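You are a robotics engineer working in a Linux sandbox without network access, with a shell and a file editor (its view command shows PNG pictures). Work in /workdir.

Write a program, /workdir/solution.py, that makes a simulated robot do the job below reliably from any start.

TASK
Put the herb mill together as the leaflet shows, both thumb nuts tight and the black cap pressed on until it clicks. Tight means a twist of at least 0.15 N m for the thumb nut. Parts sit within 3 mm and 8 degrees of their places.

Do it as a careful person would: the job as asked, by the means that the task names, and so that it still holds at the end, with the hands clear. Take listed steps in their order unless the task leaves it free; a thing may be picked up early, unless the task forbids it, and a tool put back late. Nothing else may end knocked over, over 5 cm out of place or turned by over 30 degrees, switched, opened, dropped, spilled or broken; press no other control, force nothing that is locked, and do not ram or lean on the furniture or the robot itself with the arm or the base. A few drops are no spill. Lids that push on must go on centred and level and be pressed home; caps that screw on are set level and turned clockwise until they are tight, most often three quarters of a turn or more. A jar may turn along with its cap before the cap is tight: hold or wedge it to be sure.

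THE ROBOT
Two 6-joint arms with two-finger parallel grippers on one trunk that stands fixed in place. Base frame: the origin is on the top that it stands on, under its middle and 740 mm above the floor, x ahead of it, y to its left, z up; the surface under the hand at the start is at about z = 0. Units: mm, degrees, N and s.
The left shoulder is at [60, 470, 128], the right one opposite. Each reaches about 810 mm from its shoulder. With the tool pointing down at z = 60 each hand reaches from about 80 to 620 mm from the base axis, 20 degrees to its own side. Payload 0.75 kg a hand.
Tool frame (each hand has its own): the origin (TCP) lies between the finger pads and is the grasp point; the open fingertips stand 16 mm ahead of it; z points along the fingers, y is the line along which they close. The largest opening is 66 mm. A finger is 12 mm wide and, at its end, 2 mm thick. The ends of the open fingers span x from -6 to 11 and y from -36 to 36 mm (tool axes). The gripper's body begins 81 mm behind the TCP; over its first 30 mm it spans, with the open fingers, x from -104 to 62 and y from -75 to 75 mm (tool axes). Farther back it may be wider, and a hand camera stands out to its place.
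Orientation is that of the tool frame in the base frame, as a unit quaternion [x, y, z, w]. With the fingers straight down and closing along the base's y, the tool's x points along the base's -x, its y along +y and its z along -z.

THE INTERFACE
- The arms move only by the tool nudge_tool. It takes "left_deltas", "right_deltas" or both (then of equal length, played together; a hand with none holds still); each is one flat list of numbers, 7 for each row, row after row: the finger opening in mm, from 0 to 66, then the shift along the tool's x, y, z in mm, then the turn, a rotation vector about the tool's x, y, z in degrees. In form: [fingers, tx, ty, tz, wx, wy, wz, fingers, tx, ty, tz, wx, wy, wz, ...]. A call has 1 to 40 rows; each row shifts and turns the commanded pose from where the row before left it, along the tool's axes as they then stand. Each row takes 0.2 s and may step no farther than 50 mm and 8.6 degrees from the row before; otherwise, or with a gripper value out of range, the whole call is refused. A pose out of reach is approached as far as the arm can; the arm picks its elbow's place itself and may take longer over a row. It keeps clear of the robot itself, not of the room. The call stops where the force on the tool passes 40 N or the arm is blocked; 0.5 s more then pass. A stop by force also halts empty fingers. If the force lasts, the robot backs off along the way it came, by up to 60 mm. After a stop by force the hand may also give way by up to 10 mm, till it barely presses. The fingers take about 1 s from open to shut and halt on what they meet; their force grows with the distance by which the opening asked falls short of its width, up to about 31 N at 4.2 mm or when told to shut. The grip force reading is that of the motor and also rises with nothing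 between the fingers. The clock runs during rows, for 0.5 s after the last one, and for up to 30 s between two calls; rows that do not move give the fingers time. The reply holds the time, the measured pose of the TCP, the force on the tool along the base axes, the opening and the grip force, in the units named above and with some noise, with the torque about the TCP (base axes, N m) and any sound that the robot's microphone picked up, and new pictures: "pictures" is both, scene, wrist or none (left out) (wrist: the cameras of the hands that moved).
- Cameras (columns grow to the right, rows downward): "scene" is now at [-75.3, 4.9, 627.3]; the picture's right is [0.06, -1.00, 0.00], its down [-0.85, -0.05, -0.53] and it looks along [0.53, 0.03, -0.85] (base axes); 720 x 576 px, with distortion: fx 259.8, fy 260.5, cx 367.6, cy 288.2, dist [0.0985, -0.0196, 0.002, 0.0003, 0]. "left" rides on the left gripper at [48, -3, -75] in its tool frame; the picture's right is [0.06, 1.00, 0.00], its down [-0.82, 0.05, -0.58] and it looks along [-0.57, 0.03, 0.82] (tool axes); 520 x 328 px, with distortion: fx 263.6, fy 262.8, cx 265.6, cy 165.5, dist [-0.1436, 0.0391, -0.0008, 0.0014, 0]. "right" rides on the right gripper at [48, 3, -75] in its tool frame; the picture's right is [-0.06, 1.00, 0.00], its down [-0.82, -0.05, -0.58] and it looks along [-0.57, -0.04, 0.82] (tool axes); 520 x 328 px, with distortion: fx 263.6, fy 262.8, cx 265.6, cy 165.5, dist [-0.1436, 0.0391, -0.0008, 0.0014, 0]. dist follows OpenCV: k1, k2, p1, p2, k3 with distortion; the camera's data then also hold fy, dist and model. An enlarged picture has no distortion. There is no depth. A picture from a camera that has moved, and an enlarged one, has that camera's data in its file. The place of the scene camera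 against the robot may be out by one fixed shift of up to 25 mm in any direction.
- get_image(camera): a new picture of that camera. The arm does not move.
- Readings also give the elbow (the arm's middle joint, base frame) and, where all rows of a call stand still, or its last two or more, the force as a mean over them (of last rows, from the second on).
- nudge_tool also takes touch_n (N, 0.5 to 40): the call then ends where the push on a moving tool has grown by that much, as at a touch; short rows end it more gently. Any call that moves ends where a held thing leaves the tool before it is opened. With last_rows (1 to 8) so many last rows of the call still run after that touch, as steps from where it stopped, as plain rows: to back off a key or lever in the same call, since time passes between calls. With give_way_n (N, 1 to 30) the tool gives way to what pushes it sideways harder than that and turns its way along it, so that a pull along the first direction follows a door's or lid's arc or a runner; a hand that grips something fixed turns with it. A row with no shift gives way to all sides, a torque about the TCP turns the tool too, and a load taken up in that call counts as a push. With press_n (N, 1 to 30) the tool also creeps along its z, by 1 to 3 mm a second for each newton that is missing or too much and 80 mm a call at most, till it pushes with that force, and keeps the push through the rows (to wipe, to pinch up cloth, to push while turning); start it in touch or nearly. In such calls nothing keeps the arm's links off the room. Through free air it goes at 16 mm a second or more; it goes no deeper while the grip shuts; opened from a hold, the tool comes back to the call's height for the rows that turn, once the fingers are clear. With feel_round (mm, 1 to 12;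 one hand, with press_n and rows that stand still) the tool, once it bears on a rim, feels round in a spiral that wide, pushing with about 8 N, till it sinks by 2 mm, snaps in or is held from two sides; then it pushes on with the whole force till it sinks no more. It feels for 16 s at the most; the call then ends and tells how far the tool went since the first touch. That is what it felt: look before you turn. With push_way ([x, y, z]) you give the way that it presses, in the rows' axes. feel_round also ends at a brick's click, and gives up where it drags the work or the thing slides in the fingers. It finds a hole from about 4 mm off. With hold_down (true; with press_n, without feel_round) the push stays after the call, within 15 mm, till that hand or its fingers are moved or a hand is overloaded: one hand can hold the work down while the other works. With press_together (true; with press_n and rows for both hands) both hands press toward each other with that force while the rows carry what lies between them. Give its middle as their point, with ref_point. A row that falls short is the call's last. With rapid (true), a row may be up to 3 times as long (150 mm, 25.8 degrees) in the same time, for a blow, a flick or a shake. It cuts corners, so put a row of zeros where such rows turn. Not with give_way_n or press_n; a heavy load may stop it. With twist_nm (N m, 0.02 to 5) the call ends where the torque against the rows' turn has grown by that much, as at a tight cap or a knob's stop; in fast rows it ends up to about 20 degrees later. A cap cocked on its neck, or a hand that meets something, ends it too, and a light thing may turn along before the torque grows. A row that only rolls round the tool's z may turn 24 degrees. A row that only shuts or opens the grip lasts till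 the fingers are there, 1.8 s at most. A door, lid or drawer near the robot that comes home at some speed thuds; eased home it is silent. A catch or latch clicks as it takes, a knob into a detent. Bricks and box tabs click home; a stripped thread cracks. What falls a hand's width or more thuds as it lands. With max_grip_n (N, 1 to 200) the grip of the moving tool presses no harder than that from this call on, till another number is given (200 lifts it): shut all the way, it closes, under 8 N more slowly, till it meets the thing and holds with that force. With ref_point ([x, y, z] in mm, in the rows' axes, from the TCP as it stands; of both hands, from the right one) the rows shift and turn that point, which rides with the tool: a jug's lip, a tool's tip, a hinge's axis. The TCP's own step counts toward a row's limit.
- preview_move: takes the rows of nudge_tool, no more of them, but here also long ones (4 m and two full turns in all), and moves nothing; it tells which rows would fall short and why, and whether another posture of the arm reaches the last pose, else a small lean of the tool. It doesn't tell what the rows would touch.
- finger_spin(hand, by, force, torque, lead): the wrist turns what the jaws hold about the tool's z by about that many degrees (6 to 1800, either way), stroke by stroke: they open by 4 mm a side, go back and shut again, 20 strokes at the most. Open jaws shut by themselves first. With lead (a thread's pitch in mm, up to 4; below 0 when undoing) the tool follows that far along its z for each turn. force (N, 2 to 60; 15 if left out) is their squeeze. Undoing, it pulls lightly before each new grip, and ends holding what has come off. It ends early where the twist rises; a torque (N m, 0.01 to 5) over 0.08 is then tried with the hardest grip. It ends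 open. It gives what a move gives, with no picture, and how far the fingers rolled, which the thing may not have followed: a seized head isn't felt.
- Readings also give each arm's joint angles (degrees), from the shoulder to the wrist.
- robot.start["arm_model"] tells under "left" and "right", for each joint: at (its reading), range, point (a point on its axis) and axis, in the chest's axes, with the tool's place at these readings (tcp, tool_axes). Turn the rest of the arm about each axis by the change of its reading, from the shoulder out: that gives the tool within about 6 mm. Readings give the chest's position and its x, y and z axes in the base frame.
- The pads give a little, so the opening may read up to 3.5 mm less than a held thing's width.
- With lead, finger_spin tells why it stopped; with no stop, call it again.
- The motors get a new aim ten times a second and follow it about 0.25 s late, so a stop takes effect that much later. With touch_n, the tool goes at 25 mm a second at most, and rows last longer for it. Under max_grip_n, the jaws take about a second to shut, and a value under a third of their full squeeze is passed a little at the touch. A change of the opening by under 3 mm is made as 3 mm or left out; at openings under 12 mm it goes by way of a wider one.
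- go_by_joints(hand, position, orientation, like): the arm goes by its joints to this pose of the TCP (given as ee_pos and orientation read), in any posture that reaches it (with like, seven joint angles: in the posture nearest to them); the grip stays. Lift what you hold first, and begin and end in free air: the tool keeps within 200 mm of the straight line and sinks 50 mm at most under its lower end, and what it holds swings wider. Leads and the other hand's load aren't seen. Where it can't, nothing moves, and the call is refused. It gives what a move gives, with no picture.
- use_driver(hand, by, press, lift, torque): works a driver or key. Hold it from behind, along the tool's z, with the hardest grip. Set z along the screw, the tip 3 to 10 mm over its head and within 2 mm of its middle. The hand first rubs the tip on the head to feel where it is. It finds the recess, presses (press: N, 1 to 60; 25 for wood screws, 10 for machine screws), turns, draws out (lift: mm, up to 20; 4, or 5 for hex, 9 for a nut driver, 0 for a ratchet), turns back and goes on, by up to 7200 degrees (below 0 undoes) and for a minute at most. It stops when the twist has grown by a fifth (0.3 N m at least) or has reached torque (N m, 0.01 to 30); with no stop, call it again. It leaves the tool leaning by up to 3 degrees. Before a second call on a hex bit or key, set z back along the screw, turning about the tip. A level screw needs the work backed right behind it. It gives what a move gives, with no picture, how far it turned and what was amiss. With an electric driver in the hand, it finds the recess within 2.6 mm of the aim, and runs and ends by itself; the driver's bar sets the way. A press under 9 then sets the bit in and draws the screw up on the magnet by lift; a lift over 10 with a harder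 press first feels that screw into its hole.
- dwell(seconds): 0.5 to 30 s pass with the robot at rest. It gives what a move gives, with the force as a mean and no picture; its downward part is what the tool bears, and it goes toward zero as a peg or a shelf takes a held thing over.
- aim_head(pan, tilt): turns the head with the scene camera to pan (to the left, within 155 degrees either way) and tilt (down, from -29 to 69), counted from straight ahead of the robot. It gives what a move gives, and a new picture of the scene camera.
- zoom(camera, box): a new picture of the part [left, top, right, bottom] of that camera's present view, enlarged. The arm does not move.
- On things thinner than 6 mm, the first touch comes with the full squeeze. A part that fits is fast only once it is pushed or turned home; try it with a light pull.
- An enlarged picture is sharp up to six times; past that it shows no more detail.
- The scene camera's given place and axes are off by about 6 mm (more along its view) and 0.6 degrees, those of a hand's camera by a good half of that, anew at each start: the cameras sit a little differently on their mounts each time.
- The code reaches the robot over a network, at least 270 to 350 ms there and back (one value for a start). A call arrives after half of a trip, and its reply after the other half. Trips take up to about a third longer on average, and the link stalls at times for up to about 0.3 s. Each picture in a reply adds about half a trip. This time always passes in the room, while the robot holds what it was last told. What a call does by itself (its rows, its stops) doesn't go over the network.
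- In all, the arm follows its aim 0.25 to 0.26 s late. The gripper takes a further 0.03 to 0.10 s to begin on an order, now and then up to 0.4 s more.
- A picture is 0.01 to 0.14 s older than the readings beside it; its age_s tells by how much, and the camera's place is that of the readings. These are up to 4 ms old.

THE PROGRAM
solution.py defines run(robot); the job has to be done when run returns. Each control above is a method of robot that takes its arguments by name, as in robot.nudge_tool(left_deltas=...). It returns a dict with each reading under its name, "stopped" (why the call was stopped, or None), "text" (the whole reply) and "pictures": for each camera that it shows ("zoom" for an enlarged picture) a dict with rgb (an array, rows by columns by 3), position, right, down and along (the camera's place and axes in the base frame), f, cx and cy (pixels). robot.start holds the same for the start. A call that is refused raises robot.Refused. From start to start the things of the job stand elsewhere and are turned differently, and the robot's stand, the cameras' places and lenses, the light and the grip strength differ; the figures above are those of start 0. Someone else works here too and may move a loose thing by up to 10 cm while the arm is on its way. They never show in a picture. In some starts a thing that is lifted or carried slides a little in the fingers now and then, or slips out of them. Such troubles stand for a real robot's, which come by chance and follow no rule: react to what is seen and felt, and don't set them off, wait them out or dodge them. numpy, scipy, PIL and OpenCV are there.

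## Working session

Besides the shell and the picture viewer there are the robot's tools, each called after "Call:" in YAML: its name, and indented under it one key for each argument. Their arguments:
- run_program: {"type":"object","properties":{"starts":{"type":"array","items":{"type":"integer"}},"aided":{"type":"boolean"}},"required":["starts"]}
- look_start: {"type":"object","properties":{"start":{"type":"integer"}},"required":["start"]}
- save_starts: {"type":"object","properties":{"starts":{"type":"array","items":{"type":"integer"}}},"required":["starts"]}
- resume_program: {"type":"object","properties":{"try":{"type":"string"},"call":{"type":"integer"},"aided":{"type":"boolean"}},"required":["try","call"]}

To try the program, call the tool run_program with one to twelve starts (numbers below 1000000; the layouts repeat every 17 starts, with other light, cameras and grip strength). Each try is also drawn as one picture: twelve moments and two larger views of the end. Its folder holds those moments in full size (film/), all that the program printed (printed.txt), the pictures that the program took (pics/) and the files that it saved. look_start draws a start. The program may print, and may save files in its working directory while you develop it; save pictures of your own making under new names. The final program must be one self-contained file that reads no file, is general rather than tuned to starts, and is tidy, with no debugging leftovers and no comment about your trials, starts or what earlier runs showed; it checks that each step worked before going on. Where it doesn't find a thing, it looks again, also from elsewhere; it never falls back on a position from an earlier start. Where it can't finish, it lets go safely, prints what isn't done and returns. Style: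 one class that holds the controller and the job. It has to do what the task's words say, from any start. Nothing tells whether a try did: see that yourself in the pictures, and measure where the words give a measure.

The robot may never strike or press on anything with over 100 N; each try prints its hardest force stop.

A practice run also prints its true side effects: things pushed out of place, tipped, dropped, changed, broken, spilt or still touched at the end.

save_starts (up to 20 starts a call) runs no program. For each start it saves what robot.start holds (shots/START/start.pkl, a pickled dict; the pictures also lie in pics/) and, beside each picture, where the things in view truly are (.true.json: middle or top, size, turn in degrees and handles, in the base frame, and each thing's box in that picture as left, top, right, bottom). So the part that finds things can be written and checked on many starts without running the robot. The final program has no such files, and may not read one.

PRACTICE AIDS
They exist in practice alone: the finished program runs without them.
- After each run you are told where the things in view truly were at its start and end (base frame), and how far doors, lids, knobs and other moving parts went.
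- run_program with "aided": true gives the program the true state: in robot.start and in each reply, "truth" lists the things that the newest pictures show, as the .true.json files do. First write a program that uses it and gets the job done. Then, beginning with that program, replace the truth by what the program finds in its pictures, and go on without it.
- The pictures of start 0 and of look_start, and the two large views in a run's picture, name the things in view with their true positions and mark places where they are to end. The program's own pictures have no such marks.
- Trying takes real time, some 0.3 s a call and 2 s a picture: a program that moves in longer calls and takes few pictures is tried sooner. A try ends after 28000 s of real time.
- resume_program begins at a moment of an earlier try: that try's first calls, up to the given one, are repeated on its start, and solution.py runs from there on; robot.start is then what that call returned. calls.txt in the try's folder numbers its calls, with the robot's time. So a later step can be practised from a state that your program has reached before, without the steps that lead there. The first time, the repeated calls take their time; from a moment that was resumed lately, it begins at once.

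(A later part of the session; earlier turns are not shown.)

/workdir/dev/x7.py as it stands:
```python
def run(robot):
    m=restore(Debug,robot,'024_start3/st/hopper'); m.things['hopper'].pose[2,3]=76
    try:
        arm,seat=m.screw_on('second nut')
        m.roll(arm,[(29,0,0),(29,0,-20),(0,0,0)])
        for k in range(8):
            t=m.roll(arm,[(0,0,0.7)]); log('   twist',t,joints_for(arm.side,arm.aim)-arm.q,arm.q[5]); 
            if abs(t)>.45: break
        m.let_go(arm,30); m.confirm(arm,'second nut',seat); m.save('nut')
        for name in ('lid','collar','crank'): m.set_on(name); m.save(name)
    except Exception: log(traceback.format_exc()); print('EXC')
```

```bash
cd /workdir/dev; wc -l src/*.py debug.py x7.py; cat src/10_geometry.py src/20_shapes.py
```

```text
  186 src/10_geometry.py
  157 src/20_shapes.py
  268 src/30_vision.py
   81 src/40_arm.py
  408 src/50_controller.py
   96 src/60_finding.py
  275 src/70_handling.py
   58 src/80_job.py
   98 debug.py
   11 x7.py
 1638 total
"""Put the herb mill together with two soft arms, guided by their cameras.

Things are found by fitting edge models of them to the pictures. All poses are
4 x 4 matrices in the mill's frame: the origin lies on the table under the
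spindle, x points away from the robot and z up. Units are mm, degrees and N.
"""
from functools import lru_cache
from itertools import product
from types import SimpleNamespace as Record

import cv2
import numpy as np
from scipy.optimize import least_squares
from scipy.spatial import cKDTree
from scipy.spatial.transform import Rotation

UP = np.array([0.0, 0.0, 1.0])
HOME = np.eye(4)


# ------------------------------------------------------------------ poses

def turn(vector):
    return cv2.Rodrigues(np.radians(np.asarray(vector, float)))[0]


def rotvec(pose):
    return Rotation.from_matrix(pose[:3, :3]).as_rotvec(degrees=True)


def frame(place=(0, 0, 0), axes=None):
    pose = np.eye(4)
    pose[:3, 3] = place
    if axes is not None:
        pose[:3, :3] = axes
    return pose


def upright(place, yaw=0.0):
    return frame(place, turn(UP * yaw))


def inverse(pose):
    return frame(-pose[:3, :3].T @ pose[:3, 3], pose[:3, :3].T)


def carry(pose, points):
    return np.asarray(points, float) @ pose[:3, :3].T + pose[:3, 3]


def shifted(pose, change):
    """The pose moved by change[:3] and turned about its origin by change[3:]."""
    return frame(pose[:3, 3] + change[:3], turn(change[3:6]) @ pose[:3, :3])


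def difference(pose, other):
    """The change that takes the other pose to this one."""
    return np.r_[pose[:3, 3] - other[:3, 3], rotvec(pose @ inverse(other))]


def raised(pose, height):
    return frame(UP * height) @ pose


def pointing(yaw, lean):
    """Tool axes with the fingers down, leaning forward in the direction yaw."""
    return turn(UP * yaw) @ turn([0, -lean, 0]) @ np.diag([-1.0, 1.0, -1.0])


def heading(vector):
    return np.degrees(np.arctan2(vector[1], vector[0]))


def slant(pose):
    return np.degrees(np.arccos(np.clip(pose[2, 2], -1, 1)))


def wrap(angle, period=360):
    return (angle + period / 2) % period - period / 2


def norm(vectors):
    return np.linalg.norm(vectors, axis=-1)


def unit(vectors):
    return vectors / (norm(vectors)[..., None] + 1e-12)


# ----------------------------------------------------------------- shapes
# A loft is a stack of closed rings of corners; a solid is a set of lofts.

def lathe(profile, at=(0, 0), sides=40, phase=0):
    angle = np.radians(phase + np.arange(sides) * 360 / sides)
    return np.array([np.c_[at[0] + r * np.cos(angle), at[1] + r * np.sin(angle), np.full(sides, z)]
                     for r, z in profile])


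def oblong(x0, x1, y0, y1, z):
    return [(x0, y0, z), (x1, y0, z), (x1, y1, z), (x0, y1, z)]


def closed(*rings):
    rings = np.array(rings, float)
    ends = [np.tile(ring.mean(0), (len(ring), 1)) for ring in (rings[0], rings[-1])]
    return np.array([ends[0], *rings, ends[1]])


def prism(corners, z0, z1):
    return closed(*[np.c_[corners, np.full(len(corners), z)] for z in (z0, z1)])


def block(x0, x1, y0, y1, z0, z1):
    return closed(oblong(x0, x1, y0, y1, z0), oblong(x0, x1, y0, y1, z1))


def tongue(start, end, radius):
    """The outline of a strip along x with a round end."""
    angle = np.linspace(-np.pi / 2, np.pi / 2, 11)
    return np.r_[np.c_[end + radius * np.cos(angle), radius * np.sin(angle)],
                 [(start, radius), (start, -radius)]]


def mirrored(loft):
    return (loft * [1, -1, 1])[:, ::-1]


def solid(lofts, spacing=1.0, counts=None):
    """The faces of the lofts, and points along their edges with the normals to both sides."""
    faces, normals, edges = [], [], []
    for rings in lofts:
        beside = np.roll(rings, -1, 1)
        quads = np.stack([rings[:-1], beside[:-1], beside[1:], rings[1:]], 2)
        normal = unit(np.cross(quads[:, :, 2] - quads[:, :, 0], quads[:, :, 3] - quads[:, :, 1]))
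        first = normal[-1:] if np.allclose(rings[0], rings[-1]) else -normal[:1]
        faces.append(quads.reshape(-1, 4, 3))
        normals.append(normal.reshape(-1, 3))
        for ends, other in ((beside[:-1], np.r_[first, normal[:-1]]), (rings[1:], np.roll(normal, 1, 1))):
            edges.append(np.stack([rings[:-1], ends, other, normal], 2).reshape(-1, 4, 3))
    edges = np.concatenate(edges)
    length = norm(edges[:, 1] - edges[:, 0])
    bend = np.sum(edges[:, 2] * edges[:, 3], 1)
    if counts is None:
        counts = np.maximum(1, np.round(length / spacing)).astype(int) * ((length > 1e-6) & (bend < 0.99999))
    index = np.repeat(np.arange(len(edges)), counts)
    share = (np.arange(len(index)) - (np.cumsum(counts) - counts)[index] + 0.5) / counts[index]
    start, end, left, right = edges[index].transpose(1, 0, 2)
    return Record(faces=np.concatenate(faces), normals=np.concatenate(normals), counts=counts,
                  points=start + (end - start) * share[:, None], along=unit(end - start),
                  left=left, right=right, crease=bend[index] < 0.88, length=length[index] / counts[index])


def merged(solids):
    """Solids, each at its pose, as one."""
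    whole = Record(**{field: np.concatenate([getattr(shape, field) for shape, _ in solids])
                      for field in ("crease", "length")})
    for field in ("faces", "points", "normals", "along", "left", "right"):
        setattr(whole, field, np.concatenate([
            getattr(shape, field) @ pose[:3, :3].T + pose[:3, 3] * (field in ("faces", "points"))
            for shape, pose in solids]))
    return whole


def surface(shape, spacing=3.0):
    """Points spread over the faces of a solid."""
    points = []
    for a, b, c, d in shape.faces:
        u, v = (np.linspace(0, 1, 2 + int(max(norm(p), norm(q)) / spacing))
                for p, q in ((b - a, c - d), (d - a, c - b)))
        near, far = a + u[:, None] * (b - a), d + u[:, None] * (c - d)
        points.append((near + v[:, None, None] * (far - near)).reshape(-1, 3))
    points = np.concatenate(points)
    return points[np.unique(np.round(points / spacing * 1.2), axis=0, return_index=True)[1]]


def hidden(shape, eye, points):
    """Which of the points the solid hides from the eye."""
    front = np.sum((eye - shape.faces[:, 0]) * shape.normals, 1) > 0
    faces, normals, rays = (a.astype(np.float32) for a in
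                            (shape.faces[front] - eye, shape.normals[front], points - eye))
    hit = rays @ normals.T - np.sum(faces[:, 0] * normals, 1) < -0.25
    for k in range(4):
        hit &= rays @ np.cross(faces[:, k], faces[:, (k + 1) % 4]).T <= 1e-3
    return hit.any(1)


# ------------------------------------------------- the mill and its parts

STUD_Y, SPINDLE_TOP, FLOOR = 60.0, 168.0, 8.0
KIND = {"hopper": "hopper", "box": "box", "lid": "lid", "spindle rest": "rest", "crank": "crank", "ring": "ring",
        "spindle": "spindle", "collar": "collar", "first nut": "nut", "second nut": "nut", "cap": "cap"}
LIKENESS = {"hopper": 0.7, "box": 0.72, "lid": 0.68, "rest": 0.74, "crank": 0.73, "ring": 0.7, "spindle": 0.73,
            "collar": 0.73, "nut": 0.74, "cap": 0.82}      # the least share of a thing's edges that must fit


def mill_lofts():
    corner = np.arctan2(76, 54)
    angle = np.r_[np.linspace(-corner, corner, 13)[:-1], np.linspace(corner, np.pi - corner, 9)[:-1]]
    ways = np.c_[np.cos(np.r_[angle, angle + np.pi]), np.sin(np.r_[angle, angle + np.pi])]
    rim = 1 / np.max(np.abs(ways) / [54, 76], 1)[:, None]
    plate = np.array([np.c_[ways * r, np.full(len(ways), z)] for r, z in (
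        (19.5, 57.9), (rim, 57.9), (rim, 67.1), (27.9, 67.1), (27.9, 74.5), (24.5, 74.5), (23.5, 73.5),
        (23.5, 67.4), (19.5, 67.4), (19.5, 57.9))])
    wall = block(-47.4, 49.7, 30.1, 45.1, 6.5, 57.9)
    stud = lathe([(8.6, 67.1), (8.1, 75.3), (3.1, 75.3), (3.1, 87.4), (2.5, 88), (0, 88)], (0, STUD_Y), 24)
    return [plate, wall, mirrored(wall), stud, mirrored(stud), block(-77.9, 55.8, -56, 56, 0, 6.5),
            block(-11.9, 11.9, -78.2, 78.2, 0, 2.1), block(-47.4, -39, -30.1, 30.1, 48, 57.9),
            lathe([(9.3, 50), (9.3, 67.8), (5.6, 67.8), (3.8, 66), (3.8, 50)], sides=32)]


def spindle_lofts():
    return [lathe([(0, 0), (2.7, 0), (3.7, 1), (3.7, 15.1), (14.9, 15.1), (6.1, 35.4), (4.8, 35.4), (4.8, 92.6),
                   (4.1, 93.4), (0, 93.4)], sides=32),
            lathe([(4.5, 93.4), (4.5, 105.1), (3, 106.4), (0, 106.4)], sides=6, phase=30),
            lathe([(3, 106.4), (3, 114), (2, 115), (0, 115)], sides=24)]


def hopper_lofts():
    ear = prism(tongue(25, STUD_Y, 9.55), 0, 5.9)
    hole = lathe([(3.21, 5.91), (3.2, 5.91), (3.2, 0)], (STUD_Y, 0), 20)
    bridge = block(9.3, 34, -2.8, 2.8, 42, 45.7)
    return [lathe([(25, 0), (28.1, 0), (28.1, 12.1), (20.7, 12.4), (36.1, 35.9), (36.1, 48), (33.1, 48),
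                   (33.1, 35.9), (17.7, 12.4), (25, 0)]),
            lathe([(4.9, 36), (10.3, 36), (10.3, 48), (4.9, 48), (4.9, 36)], sides=24),
            *[loft * [s, s, 1] for loft in (ear, hole, bridge) for s in (1, -1)]]


def crank_lofts():
    return [lathe([(0, 0), (9.1, 0), (9.1, 12), (0, 12)], sides=32), block(7, 65.2, -5.6, 5.6, 0.1, 3.1),
            lathe([(4.56, 12.01), (4.55, 12.01), (4.55, 9)], sides=6, phase=30),
            lathe([(5.9, 3.1), (5.9, 8.6), (10.85, 17.3), (10.85, 28), (6, 33), (0, 33)], (57.6, 0), 32)]


def box_lofts():
    def ring(front, back, side, cut, z):
        return [(front, -side, z), (back - 1.5 * cut, -side, z), (back, cut - side, z), (back, side - cut, z),
                (back - 1.5 * cut, side, z), (front, side, z)]

    knob = lathe([(0, -52.5), (7.1, -52.5), (7.7, -51.9), (7.7, -42.6), (3.8, -42.6), (3.8, -35.5)], (0, 20), 20)
    return [closed(*[ring(-35.5, 52.5, 29, 2.6, z) for z in (0, 38)],
                   *[ring(-27.3, 48.4, 24.9, 0.1, z) for z in (38, 4.5)]), knob[..., [2, 0, 1]]]


def leaflet_lofts():
    return [closed(oblong(-96, -93, -210, 210, 1), oblong(53, 56, -210, 210, 265)), block(-90, 96, -210, 210, 0, 2)]


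LOFTS = {
    "mill": mill_lofts(), "leaflet": leaflet_lofts(), "spindle": spindle_lofts(), "hopper": hopper_lofts(),
    "crank": crank_lofts(), "box": box_lofts(),
    "rest": [block(-32, 32, -32, 32, 0, 22), lathe([(4.51, 22.01), (4.5, 22.01), (4.5, 17)])],
    "ring": [lathe([(16.5, 0), (23, 0), (23, 19), (22, 20), (17.4, 20), (12.9, 11.8), (16.5, 0)])],
    "nut": [lathe([(3.2, 0), (7.2, 0), (7.2, 4.3), (11.6, 4.3), (11.6, 14), (3.2, 14), (3.2, 0)])],
    "lid": [lathe([(5.2, 0), (37, 0), (37, 3), (12.1, 3), (12.1, 15), (5.2, 15), (5.2, 0)])],
    "collar": [lathe([(5.3, 0), (17, 0), (17, 10), (6.5, 10), (5.3, 8.8), (5.3, 0)])],
    "cap": [lathe([(0, 0), (9, 0), (9, 11.4), (5.1, 15), (0, 15)])],
}
SHAPES = {kind: solid(lofts, {"mill": 1.5, "leaflet": 4}.get(kind, 1)) for kind, lofts in LOFTS.items()}
SPACING = {kind: {"mill": 4.5, "leaflet": 10}.get(kind, 3) for kind in SHAPES}
CLOUDS = {kind: surface(shape, SPACING[kind]) for kind, shape in SHAPES.items()}
# For each part that is held about its axis: the width there, the height of the grip, the lowest
# height for the fingertips, and the best lean of the hand (below 0 its camera is on top).
GRIPS = {"spindle": (9.6, 66, 45, 24), "ring": (46, 15, 8.6, 16), "hopper": (20.6, 43.5, 36, -16),
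         "nut": (23.2, 9, 3.5, 0), "lid": (24.2, 10, 4.4, -24), "collar": (34, 6.5, 1.4, -24),
         "crank": (18.2, 7.5, 1.6, -24), "cap": (18, 8, 2, -24)}
# The height of each part in its place, and the heights above that at which it meets a hole or a pin.
SEATS = {"spindle": (52.7, [15.1]), "ring": (67.5, [100, 7]), "hopper": (76, [56, 12]), "nut": (82, [6]),
         "lid": (124, [44]), "collar": (139, [29]), "crank": (149, [19, 10]), "cap": (161, [7])}
STROKE = 40.0       # how far the fingers can turn a nut beside the hopper
PERIOD = {"box": 360, "crank": 360, "leaflet": 360, "hopper": 180, "rest": 90}     # of the looks of what is not round


# ------------------------------------------------------------ the gripper

def finger_rings(opening, thickness):
    return np.array([[(-33, 7, -54), (36, 7, -54), (36, 21, -54), (-33, 21, -54)],
                     [(-15.6, 3.1, -14), (15.5, 3.1, -14), (15.5, thickness[0], -14), (-15.6, thickness[1], -14)],
                     [(-4.5, 0, 16), (5.7, 0, 16), (5.7, thickness[2], 16), (-4.5, thickness[2], 16)]]
                    ) + [0, opening / 2, 0]


def finger_solid(opening):
    """The fingers as their own camera sees them; only the edges near the tips are kept."""
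    finger = closed(*finger_rings(opening, (5.7, 14.9, 0.55)))
    shape = solid([finger, mirrored(finger)], 0.7)
    near = shape.points[:, 2] > -13.9
    for field in ("points", "along", "left", "right", "crease", "length"):
        setattr(shape, field, getattr(shape, field)[near])
    return shape


@lru_cache(maxsize=None)
def hand_hull(opening):
    """Six-sided blocks that enclose the hand, as planes in the tool's frame; its body has room to spare."""
    rings = finger_rings(opening, (11.5, 11.5, 2))
    finger = [closed(*rings[:2]), closed(*rings[1:]), block(-28, 28, opening / 2, opening / 2 + 28, -76, -52)]
    lofts = [*finger, *map(mirrored, finger), block(-41, 39, -78, 78, -112, -70), block(30, 71, -17, 17, -107, -69),
             block(-113, -30, -28, 28, -159, -95), block(-43, 43, -41, 41, -240, -112)]
    shape = solid(lofts, 1000)
    keep = np.tile(np.isin(np.arange(12), (0, 4, 5, 6, 7, 8)), len(lofts))
    normals = shape.normals[keep]
    return Record(normals=normals.astype(np.float32),
                  corners=np.concatenate([loft[1:3].reshape(-1, 3) for loft in lofts]),
                  levels=np.max(shape.faces[keep] @ normals[..., None], (1, 2)).astype(np.float32))


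def hull_gap(hull, pose, cloud):
    """How far the hull, at the pose, keeps from the points."""
    points = (cloud - pose[:3, 3].astype(np.float32)) @ pose[:3, :3].astype(np.float32)
    points = points[np.all((points > hull.corners.min(0) - 30) & (points < hull.corners.max(0) + 30), 1)]
    heights = hull.normals @ points.T - hull.levels[:, None]
    return float(heights.reshape(len(heights) // 6, 6, -1).max(1).min(initial=30))



def gripping(place, axes, past):
    """The tool's pose with the fingertips this far past a place."""
    return frame(place + axes[:, 2] * (past - 16), axes)


@lru_cache(maxsize=None)
def grasps(kind):
    """The ways to hold a part: the tool's pose in the part's frame, the width held and the opening before."""
    found = []
    if kind == "box":
        for lean, yaw in product(range(-42, 43, 7), (0, 180)):
            found += [(gripping([x, 0, 26], pointing(yaw, lean), 8), 58, 66, 0) for x in (-28, -16)]
            found += [(gripping([-31.4, y, 34.5], pointing(yaw + 90, lean), 4), 8.2, 20, 3) for y in (-14, 14)]
            found += [(gripping([-48, 0, 20], turn([roll, 0, 0]) @ pointing(yaw, lean), 6), 15.4, 28, 4)
                      for roll in (-40, -20, 0, 20, 40)]
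    else:
        width, height, floor, best = GRIPS[kind]
        for lean, yaw in product(range(-48, 49, 8), range(0, 360, 15)):
            past = (height - floor - 5.7 * np.sin(np.radians(abs(lean)))) / np.cos(np.radians(lean))
            found.append((gripping(UP * height, pointing(yaw, lean), min(past, 16)), width, width + 14,
                          abs(lean - best) / 20))
    cloud, usable = CLOUDS[kind].astype(np.float32), []
    for pose, width, opening, cost in found:
        if all(hull_gap(hand_hull(opening), pose @ frame(UP * -back), cloud) > 0.8 for back in (0, 12, 25)):
            cramped = max(0, 6 - hull_gap(hand_hull(opening + 2), raised(pose, 5), cloud))
            usable.append(Record(pose=pose, width=width, opening=opening, cost=cost + 0.5 * cramped))
    return usable
```

```bash
cd /workdir/dev; cat src/30_vision.py src/40_arm.py
```

```text
# ----------------------------------------------------------------- vision

def new_view(rgb, pose, f, c, dist=None):
    """A picture with its lens; the tone is a log colour that edges are sought in."""
    return Record(rgb=rgb, tone=np.log(cv2.GaussianBlur(rgb.astype(np.float32), (0, 0), 0.9) + 25), pose=pose,
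                  size=np.array(rgb.shape[1::-1]), f=np.array(f), c=np.array(c), dist=dist,
                  maps={}, screens=[], depth=None)


def make_view(picture):
    u, _, v = np.linalg.svd(np.array([picture["right"], picture["down"], picture["along"]], float).T)
    return new_view(picture["rgb"], frame(picture["position"], u @ v), [picture["f"], picture.get("fy", picture["f"])],
                    [picture["cx"], picture["cy"]], picture.get("dist"))


def mosaic(tiles, f):
    """Overlapping enlargements from one place as a single view with the focal length f."""
    low = np.min([-tile.c / tile.f for tile in tiles], 0) * f
    size = (np.max([(tile.size - tile.c) / tile.f for tile in tiles], 0) * f - low).astype(int).tolist()
    rgb, weight = np.zeros((size[1], size[0], 3), np.float32), np.zeros(size[::-1], np.float32)
    for tile in tiles:
        scale = f / tile.f
        warp = np.c_[np.diag(scale), -low - scale * tile.c]
        smooth = cv2.GaussianBlur(tile.rgb.astype(np.float32), (0, 0), 0.35 / scale[0])
        piece = cv2.warpAffine(smooth, warp, size, borderMode=cv2.BORDER_REPLICATE)
        inner = np.minimum.outer(*[np.minimum(np.arange(n), np.arange(n)[::-1]) for n in tile.size[::-1]])
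        share = cv2.warpAffine(inner.astype(np.float32) ** 2, warp, size) + 1e-4
        both = (share > 1) & (weight > 1)
        if both.any():
            piece *= np.median(rgb[both] + 1, 0) / np.median(piece[both] + 1, 0)
        weight += share
        rgb += (piece - rgb) * (share / weight)[..., None]
    view = new_view(np.clip(rgb, 0, 255).astype(np.uint8), tiles[0].pose, [f, f], -low)
    view.screens = tiles[0].screens
    return view


def project(view, points):
    """Pixels of points that are given in the camera's frame."""
    flat = points[..., :2] / np.maximum(points[..., 2:], 1)
    if view.dist is not None:
        k1, k2, p1, p2 = view.dist[:4]
        x, y = flat[..., 0], flat[..., 1]
        r = np.minimum(x * x + y * y, 2.5)
        scale = 1 + k1 * r + k2 * r * r
        flat = np.stack([x * scale + 2 * p1 * x * y + p2 * (r + 2 * x * x),
                         y * scale + p1 * (r + 2 * y * y) + 2 * p2 * x * y], -1)
    return flat * view.f + view.c


def edges_toward(camera, shape, pose):
    """The indices of the edge points that are on the solid's silhouette or on a crease facing the camera."""
    rays = carry(inverse(pose), camera[:3, 3]) - shape.points
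    left, right = np.sum(rays * shape.left, 1) > 0, np.sum(rays * shape.right, 1) > 0
    return np.flatnonzero((left != right) | (shape.crease & left))


def unhidden(camera, shape, pose, seen, others=()):
    for other, place in [*others, (shape, pose)]:
        back = inverse(place)
        seen = seen[~hidden(other, carry(back, camera[:3, 3]), carry(back @ pose, shape.points[seen]))]
    return seen


def outline(view, camera, shape, pose, others=()):
    """The indices of the edge points that the picture shows past the other solids."""
    seen = edges_toward(camera, shape, pose)
    points = carry(inverse(camera) @ pose, shape.points[seen])
    pixels = project(view, points)
    inside = (points[:, 2] > 15) & np.all((pixels > 3) & (pixels < view.size - 4), 1)
    return unhidden(camera, shape, pose, seen[inside], others)


def edge_pixels(view, relative, shape, seen):
    """Pixels of edge points, the edges' normals there and the length that each stands for."""
    pixels = project(view, carry(relative, shape.points[seen]))
    along = project(view, carry(relative, shape.points[seen] + 0.5 * shape.along[seen])) - pixels
    return pixels, unit(along)[:, ::-1] * [-1, 1], 2 * norm(along) * shape.length[seen]


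def edge_strength(gradient, grain=0.012):
    return np.clip((gradient - grain) / (4.2 * grain), 0, 1)


def edge_maps(view, slack):
    """For eight directions, how strong an edge lies within the slack of each pixel."""
    if slack not in view.maps:
        gx, gy = (cv2.Sobel(view.tone, cv2.CV_32F, *way) / 8 for way in ((1, 0), (0, 1)))
        xx, xy, yy = (gx * gx).sum(2), (gx * gy).sum(2), (gy * gy).sum(2)
        angle = 0.5 * np.arctan2(2 * xy, xx - yy)
        gradient = np.sqrt(xx + yy)
        grain = max(0.012, float(np.percentile(gradient[::3, ::3], 60)))
        strength = edge_strength(gradient, grain) * np.hypot(xx - yy, 2 * xy) / (xx + yy + 1e-9)
        disc = cv2.getStructuringElement(cv2.MORPH_ELLIPSE, (2 * slack + 1,) * 2)
        maps = [cv2.GaussianBlur(cv2.dilate(strength * np.cos(angle - np.float32(k * np.pi / 8)) ** 8, disc),
                                 (0, 0), 0.5 + slack / 2) for k in range(8)]
        view.maps[slack] = np.array([maps[k] - 0.35 * maps[(k + 4) % 8] for k in range(8)], np.float16)
    return view.maps[slack]


def sweep(view, camera, shape, pose, shifts, slack, others=(), count=90):
    """How well the edges of a solid fit the picture at each of its shifts."""
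    relative = inverse(camera) @ pose
    seen = edges_toward(camera, shape, pose)
    total = np.cumsum(edge_pixels(view, relative, shape, seen)[2])
    seen = seen[np.searchsorted(total, (np.arange(2 * count) * 0.618034 % 1) * total[-1])]
    seen = unhidden(camera, shape, pose, seen, others)[:count]
    if len(seen) < 14:
        return np.zeros(len(shifts))
    normals = edge_pixels(view, relative, shape, seen)[1]
    ways = np.round(np.arctan2(normals[:, 1], normals[:, 0]) * 8 / np.pi).astype(int) % 8
    points = carry(relative, shape.points[seen]).astype(np.float32)
    moves = (shifts @ camera[:3, :3]).astype(np.float32)
    maps, scores, alive = edge_maps(view, slack), np.zeros(len(shifts)), np.arange(len(shifts))
    for stage in (slice(0, 13), slice(13, count)):
        moved = points[stage] + moves[alive, None]
        pixels = np.round(project(view, moved)).astype(int)
        u, v = (np.clip(pixels[..., k], 0, view.size[k] - 1) for k in (0, 1))
        shown = (u == pixels[..., 0]) & (v == pixels[..., 1])
        if view.depth is not None:
            shown &= moved[..., 2] < view.depth[v, u]
        scores[alive] += np.where(shown, maps[ways[stage], v, u], 0.1).sum(1) / len(seen)
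        alive = np.argsort(-scores)[:max(40, len(shifts) // 12)]
    return scores


def grid(reach, step, axes=np.eye(3)[:2]):
    """A square of shifts in the plane of two axes."""
    steps = np.arange(-reach, reach + step / 2, step)
    return (steps[:, None, None] * axes[0] + steps[:, None] * axes[1]).reshape(-1, 3)


def match(view, relative, shape, seen, reach):
    """For each edge point the nearby edge in the picture; and the share that lies right on one."""
    pixels, normals, lengths = edge_pixels(view, relative, shape, seen)
    steps = np.arange(-np.ceil(2 * reach) - 2, np.ceil(2 * reach) + 3)
    profile = 0
    for aside in (-1.5, 0, 1.5):
        at = (pixels + aside * normals[:, ::-1] * [1, -1])[:, None] + steps[:, None] * normals[:, None]
        profile = profile + cv2.remap(view.tone, at.astype(np.float32), None, cv2.INTER_LINEAR,
                                      borderMode=cv2.BORDER_REPLICATE) / 3
    gradient = norm(profile[:, 2:] - profile[:, :-2]) / 2
    before, here, after = gradient[:, :-2], gradient[:, 1:-1], gradient[:, 2:]
    offsets = steps[2:-2] + np.clip((before - after) / np.minimum(2 * (before - 2 * here + after), -1e-9), -0.5, 0.5)
    strength = edge_strength(here) * (here > before) * (here >= after)
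    likely = strength * np.exp(-0.5 * (offsets / reach) ** 2)
    best = (np.arange(len(seen)), likely.argmax(1))
    weights = np.minimum(lengths, 6) / 6
    support = np.max(strength * (np.abs(offsets) < 1.5), 1)
    return Record(pixels=pixels + normals * offsets[best][:, None], normals=normals, weights=likely[best] * weights,
                  quality=np.sum(weights * support) / max(weights.sum(), 1e-9))


def fit(scene, spread, reaches=(8, 6, 4, 3, 2, 1.5, 1.5)):
    """Fit parameters, expected within the spread of zero, to the edges in the pictures.

    scene(parameters) lists (view, camera, shape, pose, solids in the way).
    """
    spread = np.array(spread, float)
    x, hessian = np.zeros(len(spread)), np.diag(spread ** -2)

    def misses(values):
        return np.concatenate([
            np.sum((project(view, carry(inverse(camera) @ pose, shape.points[points])) - m.pixels) * m.normals, 1)
            for (view, camera, shape, pose, _), points, m in zip(scene(values), seen, found) if m])

    for stage, reach in enumerate(reaches):
        items = scene(x)
        if stage % 3 == 0:
            seen = [outline(*item) for item in items]
        found = [match(view, inverse(camera) @ pose, shape, points, reach) if len(points) > 3 else None
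                 for (view, camera, shape, pose, _), points in zip(items, seen)]
        if not any(found):
            break
        miss, trust = misses(x), np.concatenate([m.weights for m in found if m])
        slopes = np.stack([(misses(x + 0.01 * way) - miss) / 0.01 for way in np.eye(len(x))], 1)
        step = np.zeros(len(x))
        for _ in range(4):
            weights = trust / (1 + ((miss + slopes @ step) / (0.4 * reach)) ** 2) / 4
            hessian = slopes.T @ (slopes * weights[:, None]) + np.diag(spread ** -2)
            step = -np.linalg.solve(hessian, slopes.T @ (weights * miss) + x / spread ** 2)
        x = x + step
    return Record(x=x, quality=[m.quality if m else 0.0 for m in found], covariance=np.linalg.inv(hessian))


def resect(view, camera, shape, reach, others=(), spread=(20, 4)):
    """Find a camera's pose from a solid at the origin, which may appear off by reach (mm)."""
    middle = shape.points.mean(0)
    way = unit(middle - camera[:3, 3])
    pixel = norm(middle - camera[:3, 3]) / view.f[0]
    best = (-1, camera)
    if reach > 8 * pixel:
        shifts = grid(reach, 3 * pixel, unit(np.cross(way, camera[:3, :2].T)))
        for roll, nearer in product((-5, 0, 5) if reach > 20 else (0,), (-15, 0, 15) if reach > 20 else (0,)):
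            trial = shifted(camera, np.r_[way * nearer, way * roll])
            scores = sweep(view, trial, shape, HOME, shifts, 3, others, 150)
            best = max(best, (scores.max(), frame(-shifts[scores.argmax()]) @ trial), key=lambda b: b[0])
    result = fit(lambda x: [(view, shifted(best[1], x), shape, HOME, others)], np.repeat(spread, 3),
                 (10, 8, 6, 5, 4, 3, 2, 1.5, 1.5))
    return Record(pose=shifted(best[1], result.x), quality=result.quality[0], covariance=result.covariance)



def cover(view, points, spacing):
    """Note in the view's depth map that the points, this far apart on a surface, hide what is behind them."""
    points = carry(inverse(view.pose), points)
    points = points[np.argsort(-points[:, 2])[:np.sum(points[:, 2] > 15)]]
    depth = np.full(view.size[::-1], np.inf, np.float32)
    for pixel, z in zip(np.clip(project(view, points), -1e4, 1e4).round().astype(int).tolist(), points[:, 2].tolist()):
        cv2.circle(depth, pixel, int(0.7 * spacing * view.f[0] / z) + 2, z - 6, -1)
    view.depth = depth if view.depth is None else np.minimum(view.depth, depth)


def refine(view, kind, pose, others, spread=(6, 6, 0.6, 0.3, 0.3, 6), reaches=(7, 5, 4, 3, 2, 1.5), pivot=None):
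    """Fit the pose of a thing, and tell how well and with what share of its edges it shows.

    The spread is that of shifts along and turns about the axes of the pivot.
    """
    shape = SHAPES[kind]
    if pivot is None:
        pivot, spread = frame(pose[:3, 3]), np.r_[spread[:5], spread[5] if kind in PERIOD else 0.01]
    relative = inverse(pivot) @ pose
    result = fit(lambda x: [(view, view.pose, shape, pivot @ shifted(HOME, x) @ relative, others)], spread, reaches)
    pose = pivot @ shifted(HOME, result.x) @ relative
    whole = unhidden(view.pose, shape, pose, edges_toward(view.pose, shape, pose))
    share = shape.length[outline(view, view.pose, shape, pose, others)].sum() / shape.length[whole].sum()
    return Record(kind=kind, pose=pose, quality=result.quality[0], share=share, covariance=result.covariance)


def candidates(view, kind, low, high, stances, count):
    """The places between two corners on the table at which the part fits the view best."""
    cell = norm(view.pose[:3, 3] - np.r_[(low + high) / 2, 0]) / 4.5
    counts = np.ceil((high - low) / cell).astype(int)
    half = (high - low) / counts / 2
    step = 2.6 * 4.5 * cell / view.f[0]
    shifts = grid(half.max(), step)
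    shifts = shifts[np.all(np.abs(shifts[:, :2]) < half + step / 2, 1)]
    found = []
    for index, stance in product(np.ndindex(*counts), stances):
        pose = frame(np.r_[low + (2 * np.array(index) + 1) * half, 0]) @ stance
        scores = sweep(view, view.pose, SHAPES[kind], pose, shifts, 2)
        for _ in range(3):
            best = shifts[scores.argmax()]
            found.append((scores.max(), frame(best) @ pose))
            scores[norm(shifts - best) < 15] = -1
    kept = []
    for _, pose in sorted(found, key=lambda entry: -entry[0]):
        if len(kept) < count and sum(norm(pose[:3, 3] - other[:3, 3]) < 15 for other in kept) < 1 + (kind in PERIOD):
            kept.append(pose)
    return kept


def polish(view, kind, pose, reach, turns=0.0, others=(), plane=None):
    """The pose, slid and turned in a plane (the table's, if none is given), that fits the view best."""
    if plane is None:
        plane, turns = frame(pose[:3, 3]), turns * (kind in PERIOD)
    distance = norm(view.pose[:3, 3] - plane[:3, 3])
    if view.f[0] > 2.2 * distance:
        view = mosaic([view], 1.7 * distance)
    step = 1.5 * distance / view.f[0]
    angle = max(np.degrees(1.5 * step / norm(carry(inverse(plane) @ pose, CLOUDS[kind])[:, :2]).max()), 2)
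    shifts, best = grid(reach, step, plane[:3, :2].T), (-1, pose)
    for k in range(-round(turns / angle), round(turns / angle) + 1):
        trial = plane @ upright([0, 0, 0], k * angle) @ inverse(plane) @ pose
        scores = sweep(view, view.pose, SHAPES[kind], trial, shifts, 1, others, 150)
        best = max(best, (scores.max(), frame(shifts[scores.argmax()]) @ trial), key=lambda entry: entry[0])
    return Record(score=best[0], pose=best[1])

# --------------------------------------------------------------- the arms

SIDES = {"left": 1, "right": -1}
SHOULDER = np.array([60.0, 470.0, 128.0])
UPPER_ARM, FOREARM, HAND = np.array([59.55, 300.0]), 300.0, 199.7
LINKS = np.array([(0, 0, 0), (59.55, 0, 300), (200, 0, 0), (100, 0, 0), (104.7, 0, 0), (95, 0, 0)])
FLANGE = np.array([[0.0, 0, 1], [0, 1, 0], [-1, 0, 0]])
JOINT_LOW = np.array([-62, -90, 22, -100, 15, -168])
JOINT_HIGH = np.array([75, 64, 170, 100, 116, 168])
STIFFNESS = np.array([43, 265, 227, 78, 37, 10.4])      # N m per radian


def chain(side, q):
    """The tool's pose in the base frame, with each joint's place and axis."""
    sign = SIDES[side]
    axes, place, points, ways = np.eye(3), SHOULDER * [1, sign, 1], [], []
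    for way, angle, link in zip(([0, 0, -sign], [0, 1, 0], [0, 1, 0], [-sign, 0, 0], [0, 1, 0], [-sign, 0, 0]),
                                q - [0, 0, 90, 0, 0, 0], LINKS):
        points.append(place)
        ways.append(axes @ way)
        axes = axes @ turn(np.multiply(way, angle))
        place = place + axes @ link
    return Record(pose=frame(place, axes @ FLANGE), points=np.array(points), axes=np.array(ways))


def joints_for(side, pose):
    """The joint angles that give a pose in the base frame, or that come nearest to it."""
    sign = SIDES[side]
    wrist = pose[:3, 3] - HAND * pose[:3, 2] - SHOULDER * [1, sign, 1]
    out, span, upper = norm(wrist[:2]), norm(wrist), norm(UPPER_ARM)
    rise = np.arctan2(wrist[2], out) + np.arccos(np.clip(
        (upper ** 2 + span ** 2 - FOREARM ** 2) / (2 * upper * span), -1, 1))
    shoulder = heading(UPPER_ARM) - np.degrees(rise)
    pitch = -heading([out - upper * np.cos(rise), wrist[2] - upper * np.sin(rise)])
    rest = (turn(UP * heading(wrist)) @ turn([0, pitch, 0])).T @ pose[:3, :3] @ FLANGE.T
    return np.array([-sign * heading(wrist), shoulder, pitch - shoulder + 90,
                     -sign * heading([-rest[2, 0], rest[1, 0]]), np.degrees(np.arccos(np.clip(rest[0, 0], -1, 1))),
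                     -sign * heading([rest[0, 2], rest[0, 1]])])


def within_limits(q):
    return bool(np.all((q > JOINT_LOW) & (q < JOINT_HIGH)))


def strain(q):
    """How awkward a posture is: it grows as joints near their limits."""
    room = np.minimum(q - JOINT_LOW, JOINT_HIGH - q)
    return float(np.sum([3, 1, 5, 1, 3, 2] * np.exp(-room / [3, 8, 14, 25, 9, 9])))


def jacobian(side, q, point=(0, 0, 0)):
    """How a point of the tool shifts (mm) and turns (degrees) for a degree of each joint."""
    arm = chain(side, q)
    return np.r_[np.radians(np.cross(arm.axes, carry(arm.pose, point) - arm.points)).T, arm.axes.T]


def gravity(side, q):
    """The torque (N m) that the arm's weight puts on each joint."""
    arm = chain(side, q)
    p = arm.points
    centres = [0.25 * p[1] + 0.75 * p[2], (p[2] + p[3]) / 2, (p[3] + p[4]) / 2, (p[4] + p[5]) / 2,
               carry(arm.pose, [-8, 0, -95])]
    torque = np.zeros(6)
    for link, (mass, centre) in enumerate(zip((0.8, 0.32, 0.41, 0.12, 0.75), centres), 2):
        torque[:link] += mass * 9.81e-3 * np.sum(arm.axes * np.cross(UP, centre - p), 1)[:link]
    return torque


def trunk_cloud():
    """Points on the camera mast and on the feet of the arms."""
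    mast = lathe([(48, 0), (48, 60), (40, 60), (40, 620)], sides=16)
    feet = [lathe([(112, 0), (112, 15), (75, 15), (75, 150), (0, 170)], SHOULDER[:2] * [1, sign], 24)
            for sign in (1, -1)]
    return surface(solid([mast, *feet], 1000), 12)


TRUNK = trunk_cloud()


# ---------------------------------------------------------------- the job
```

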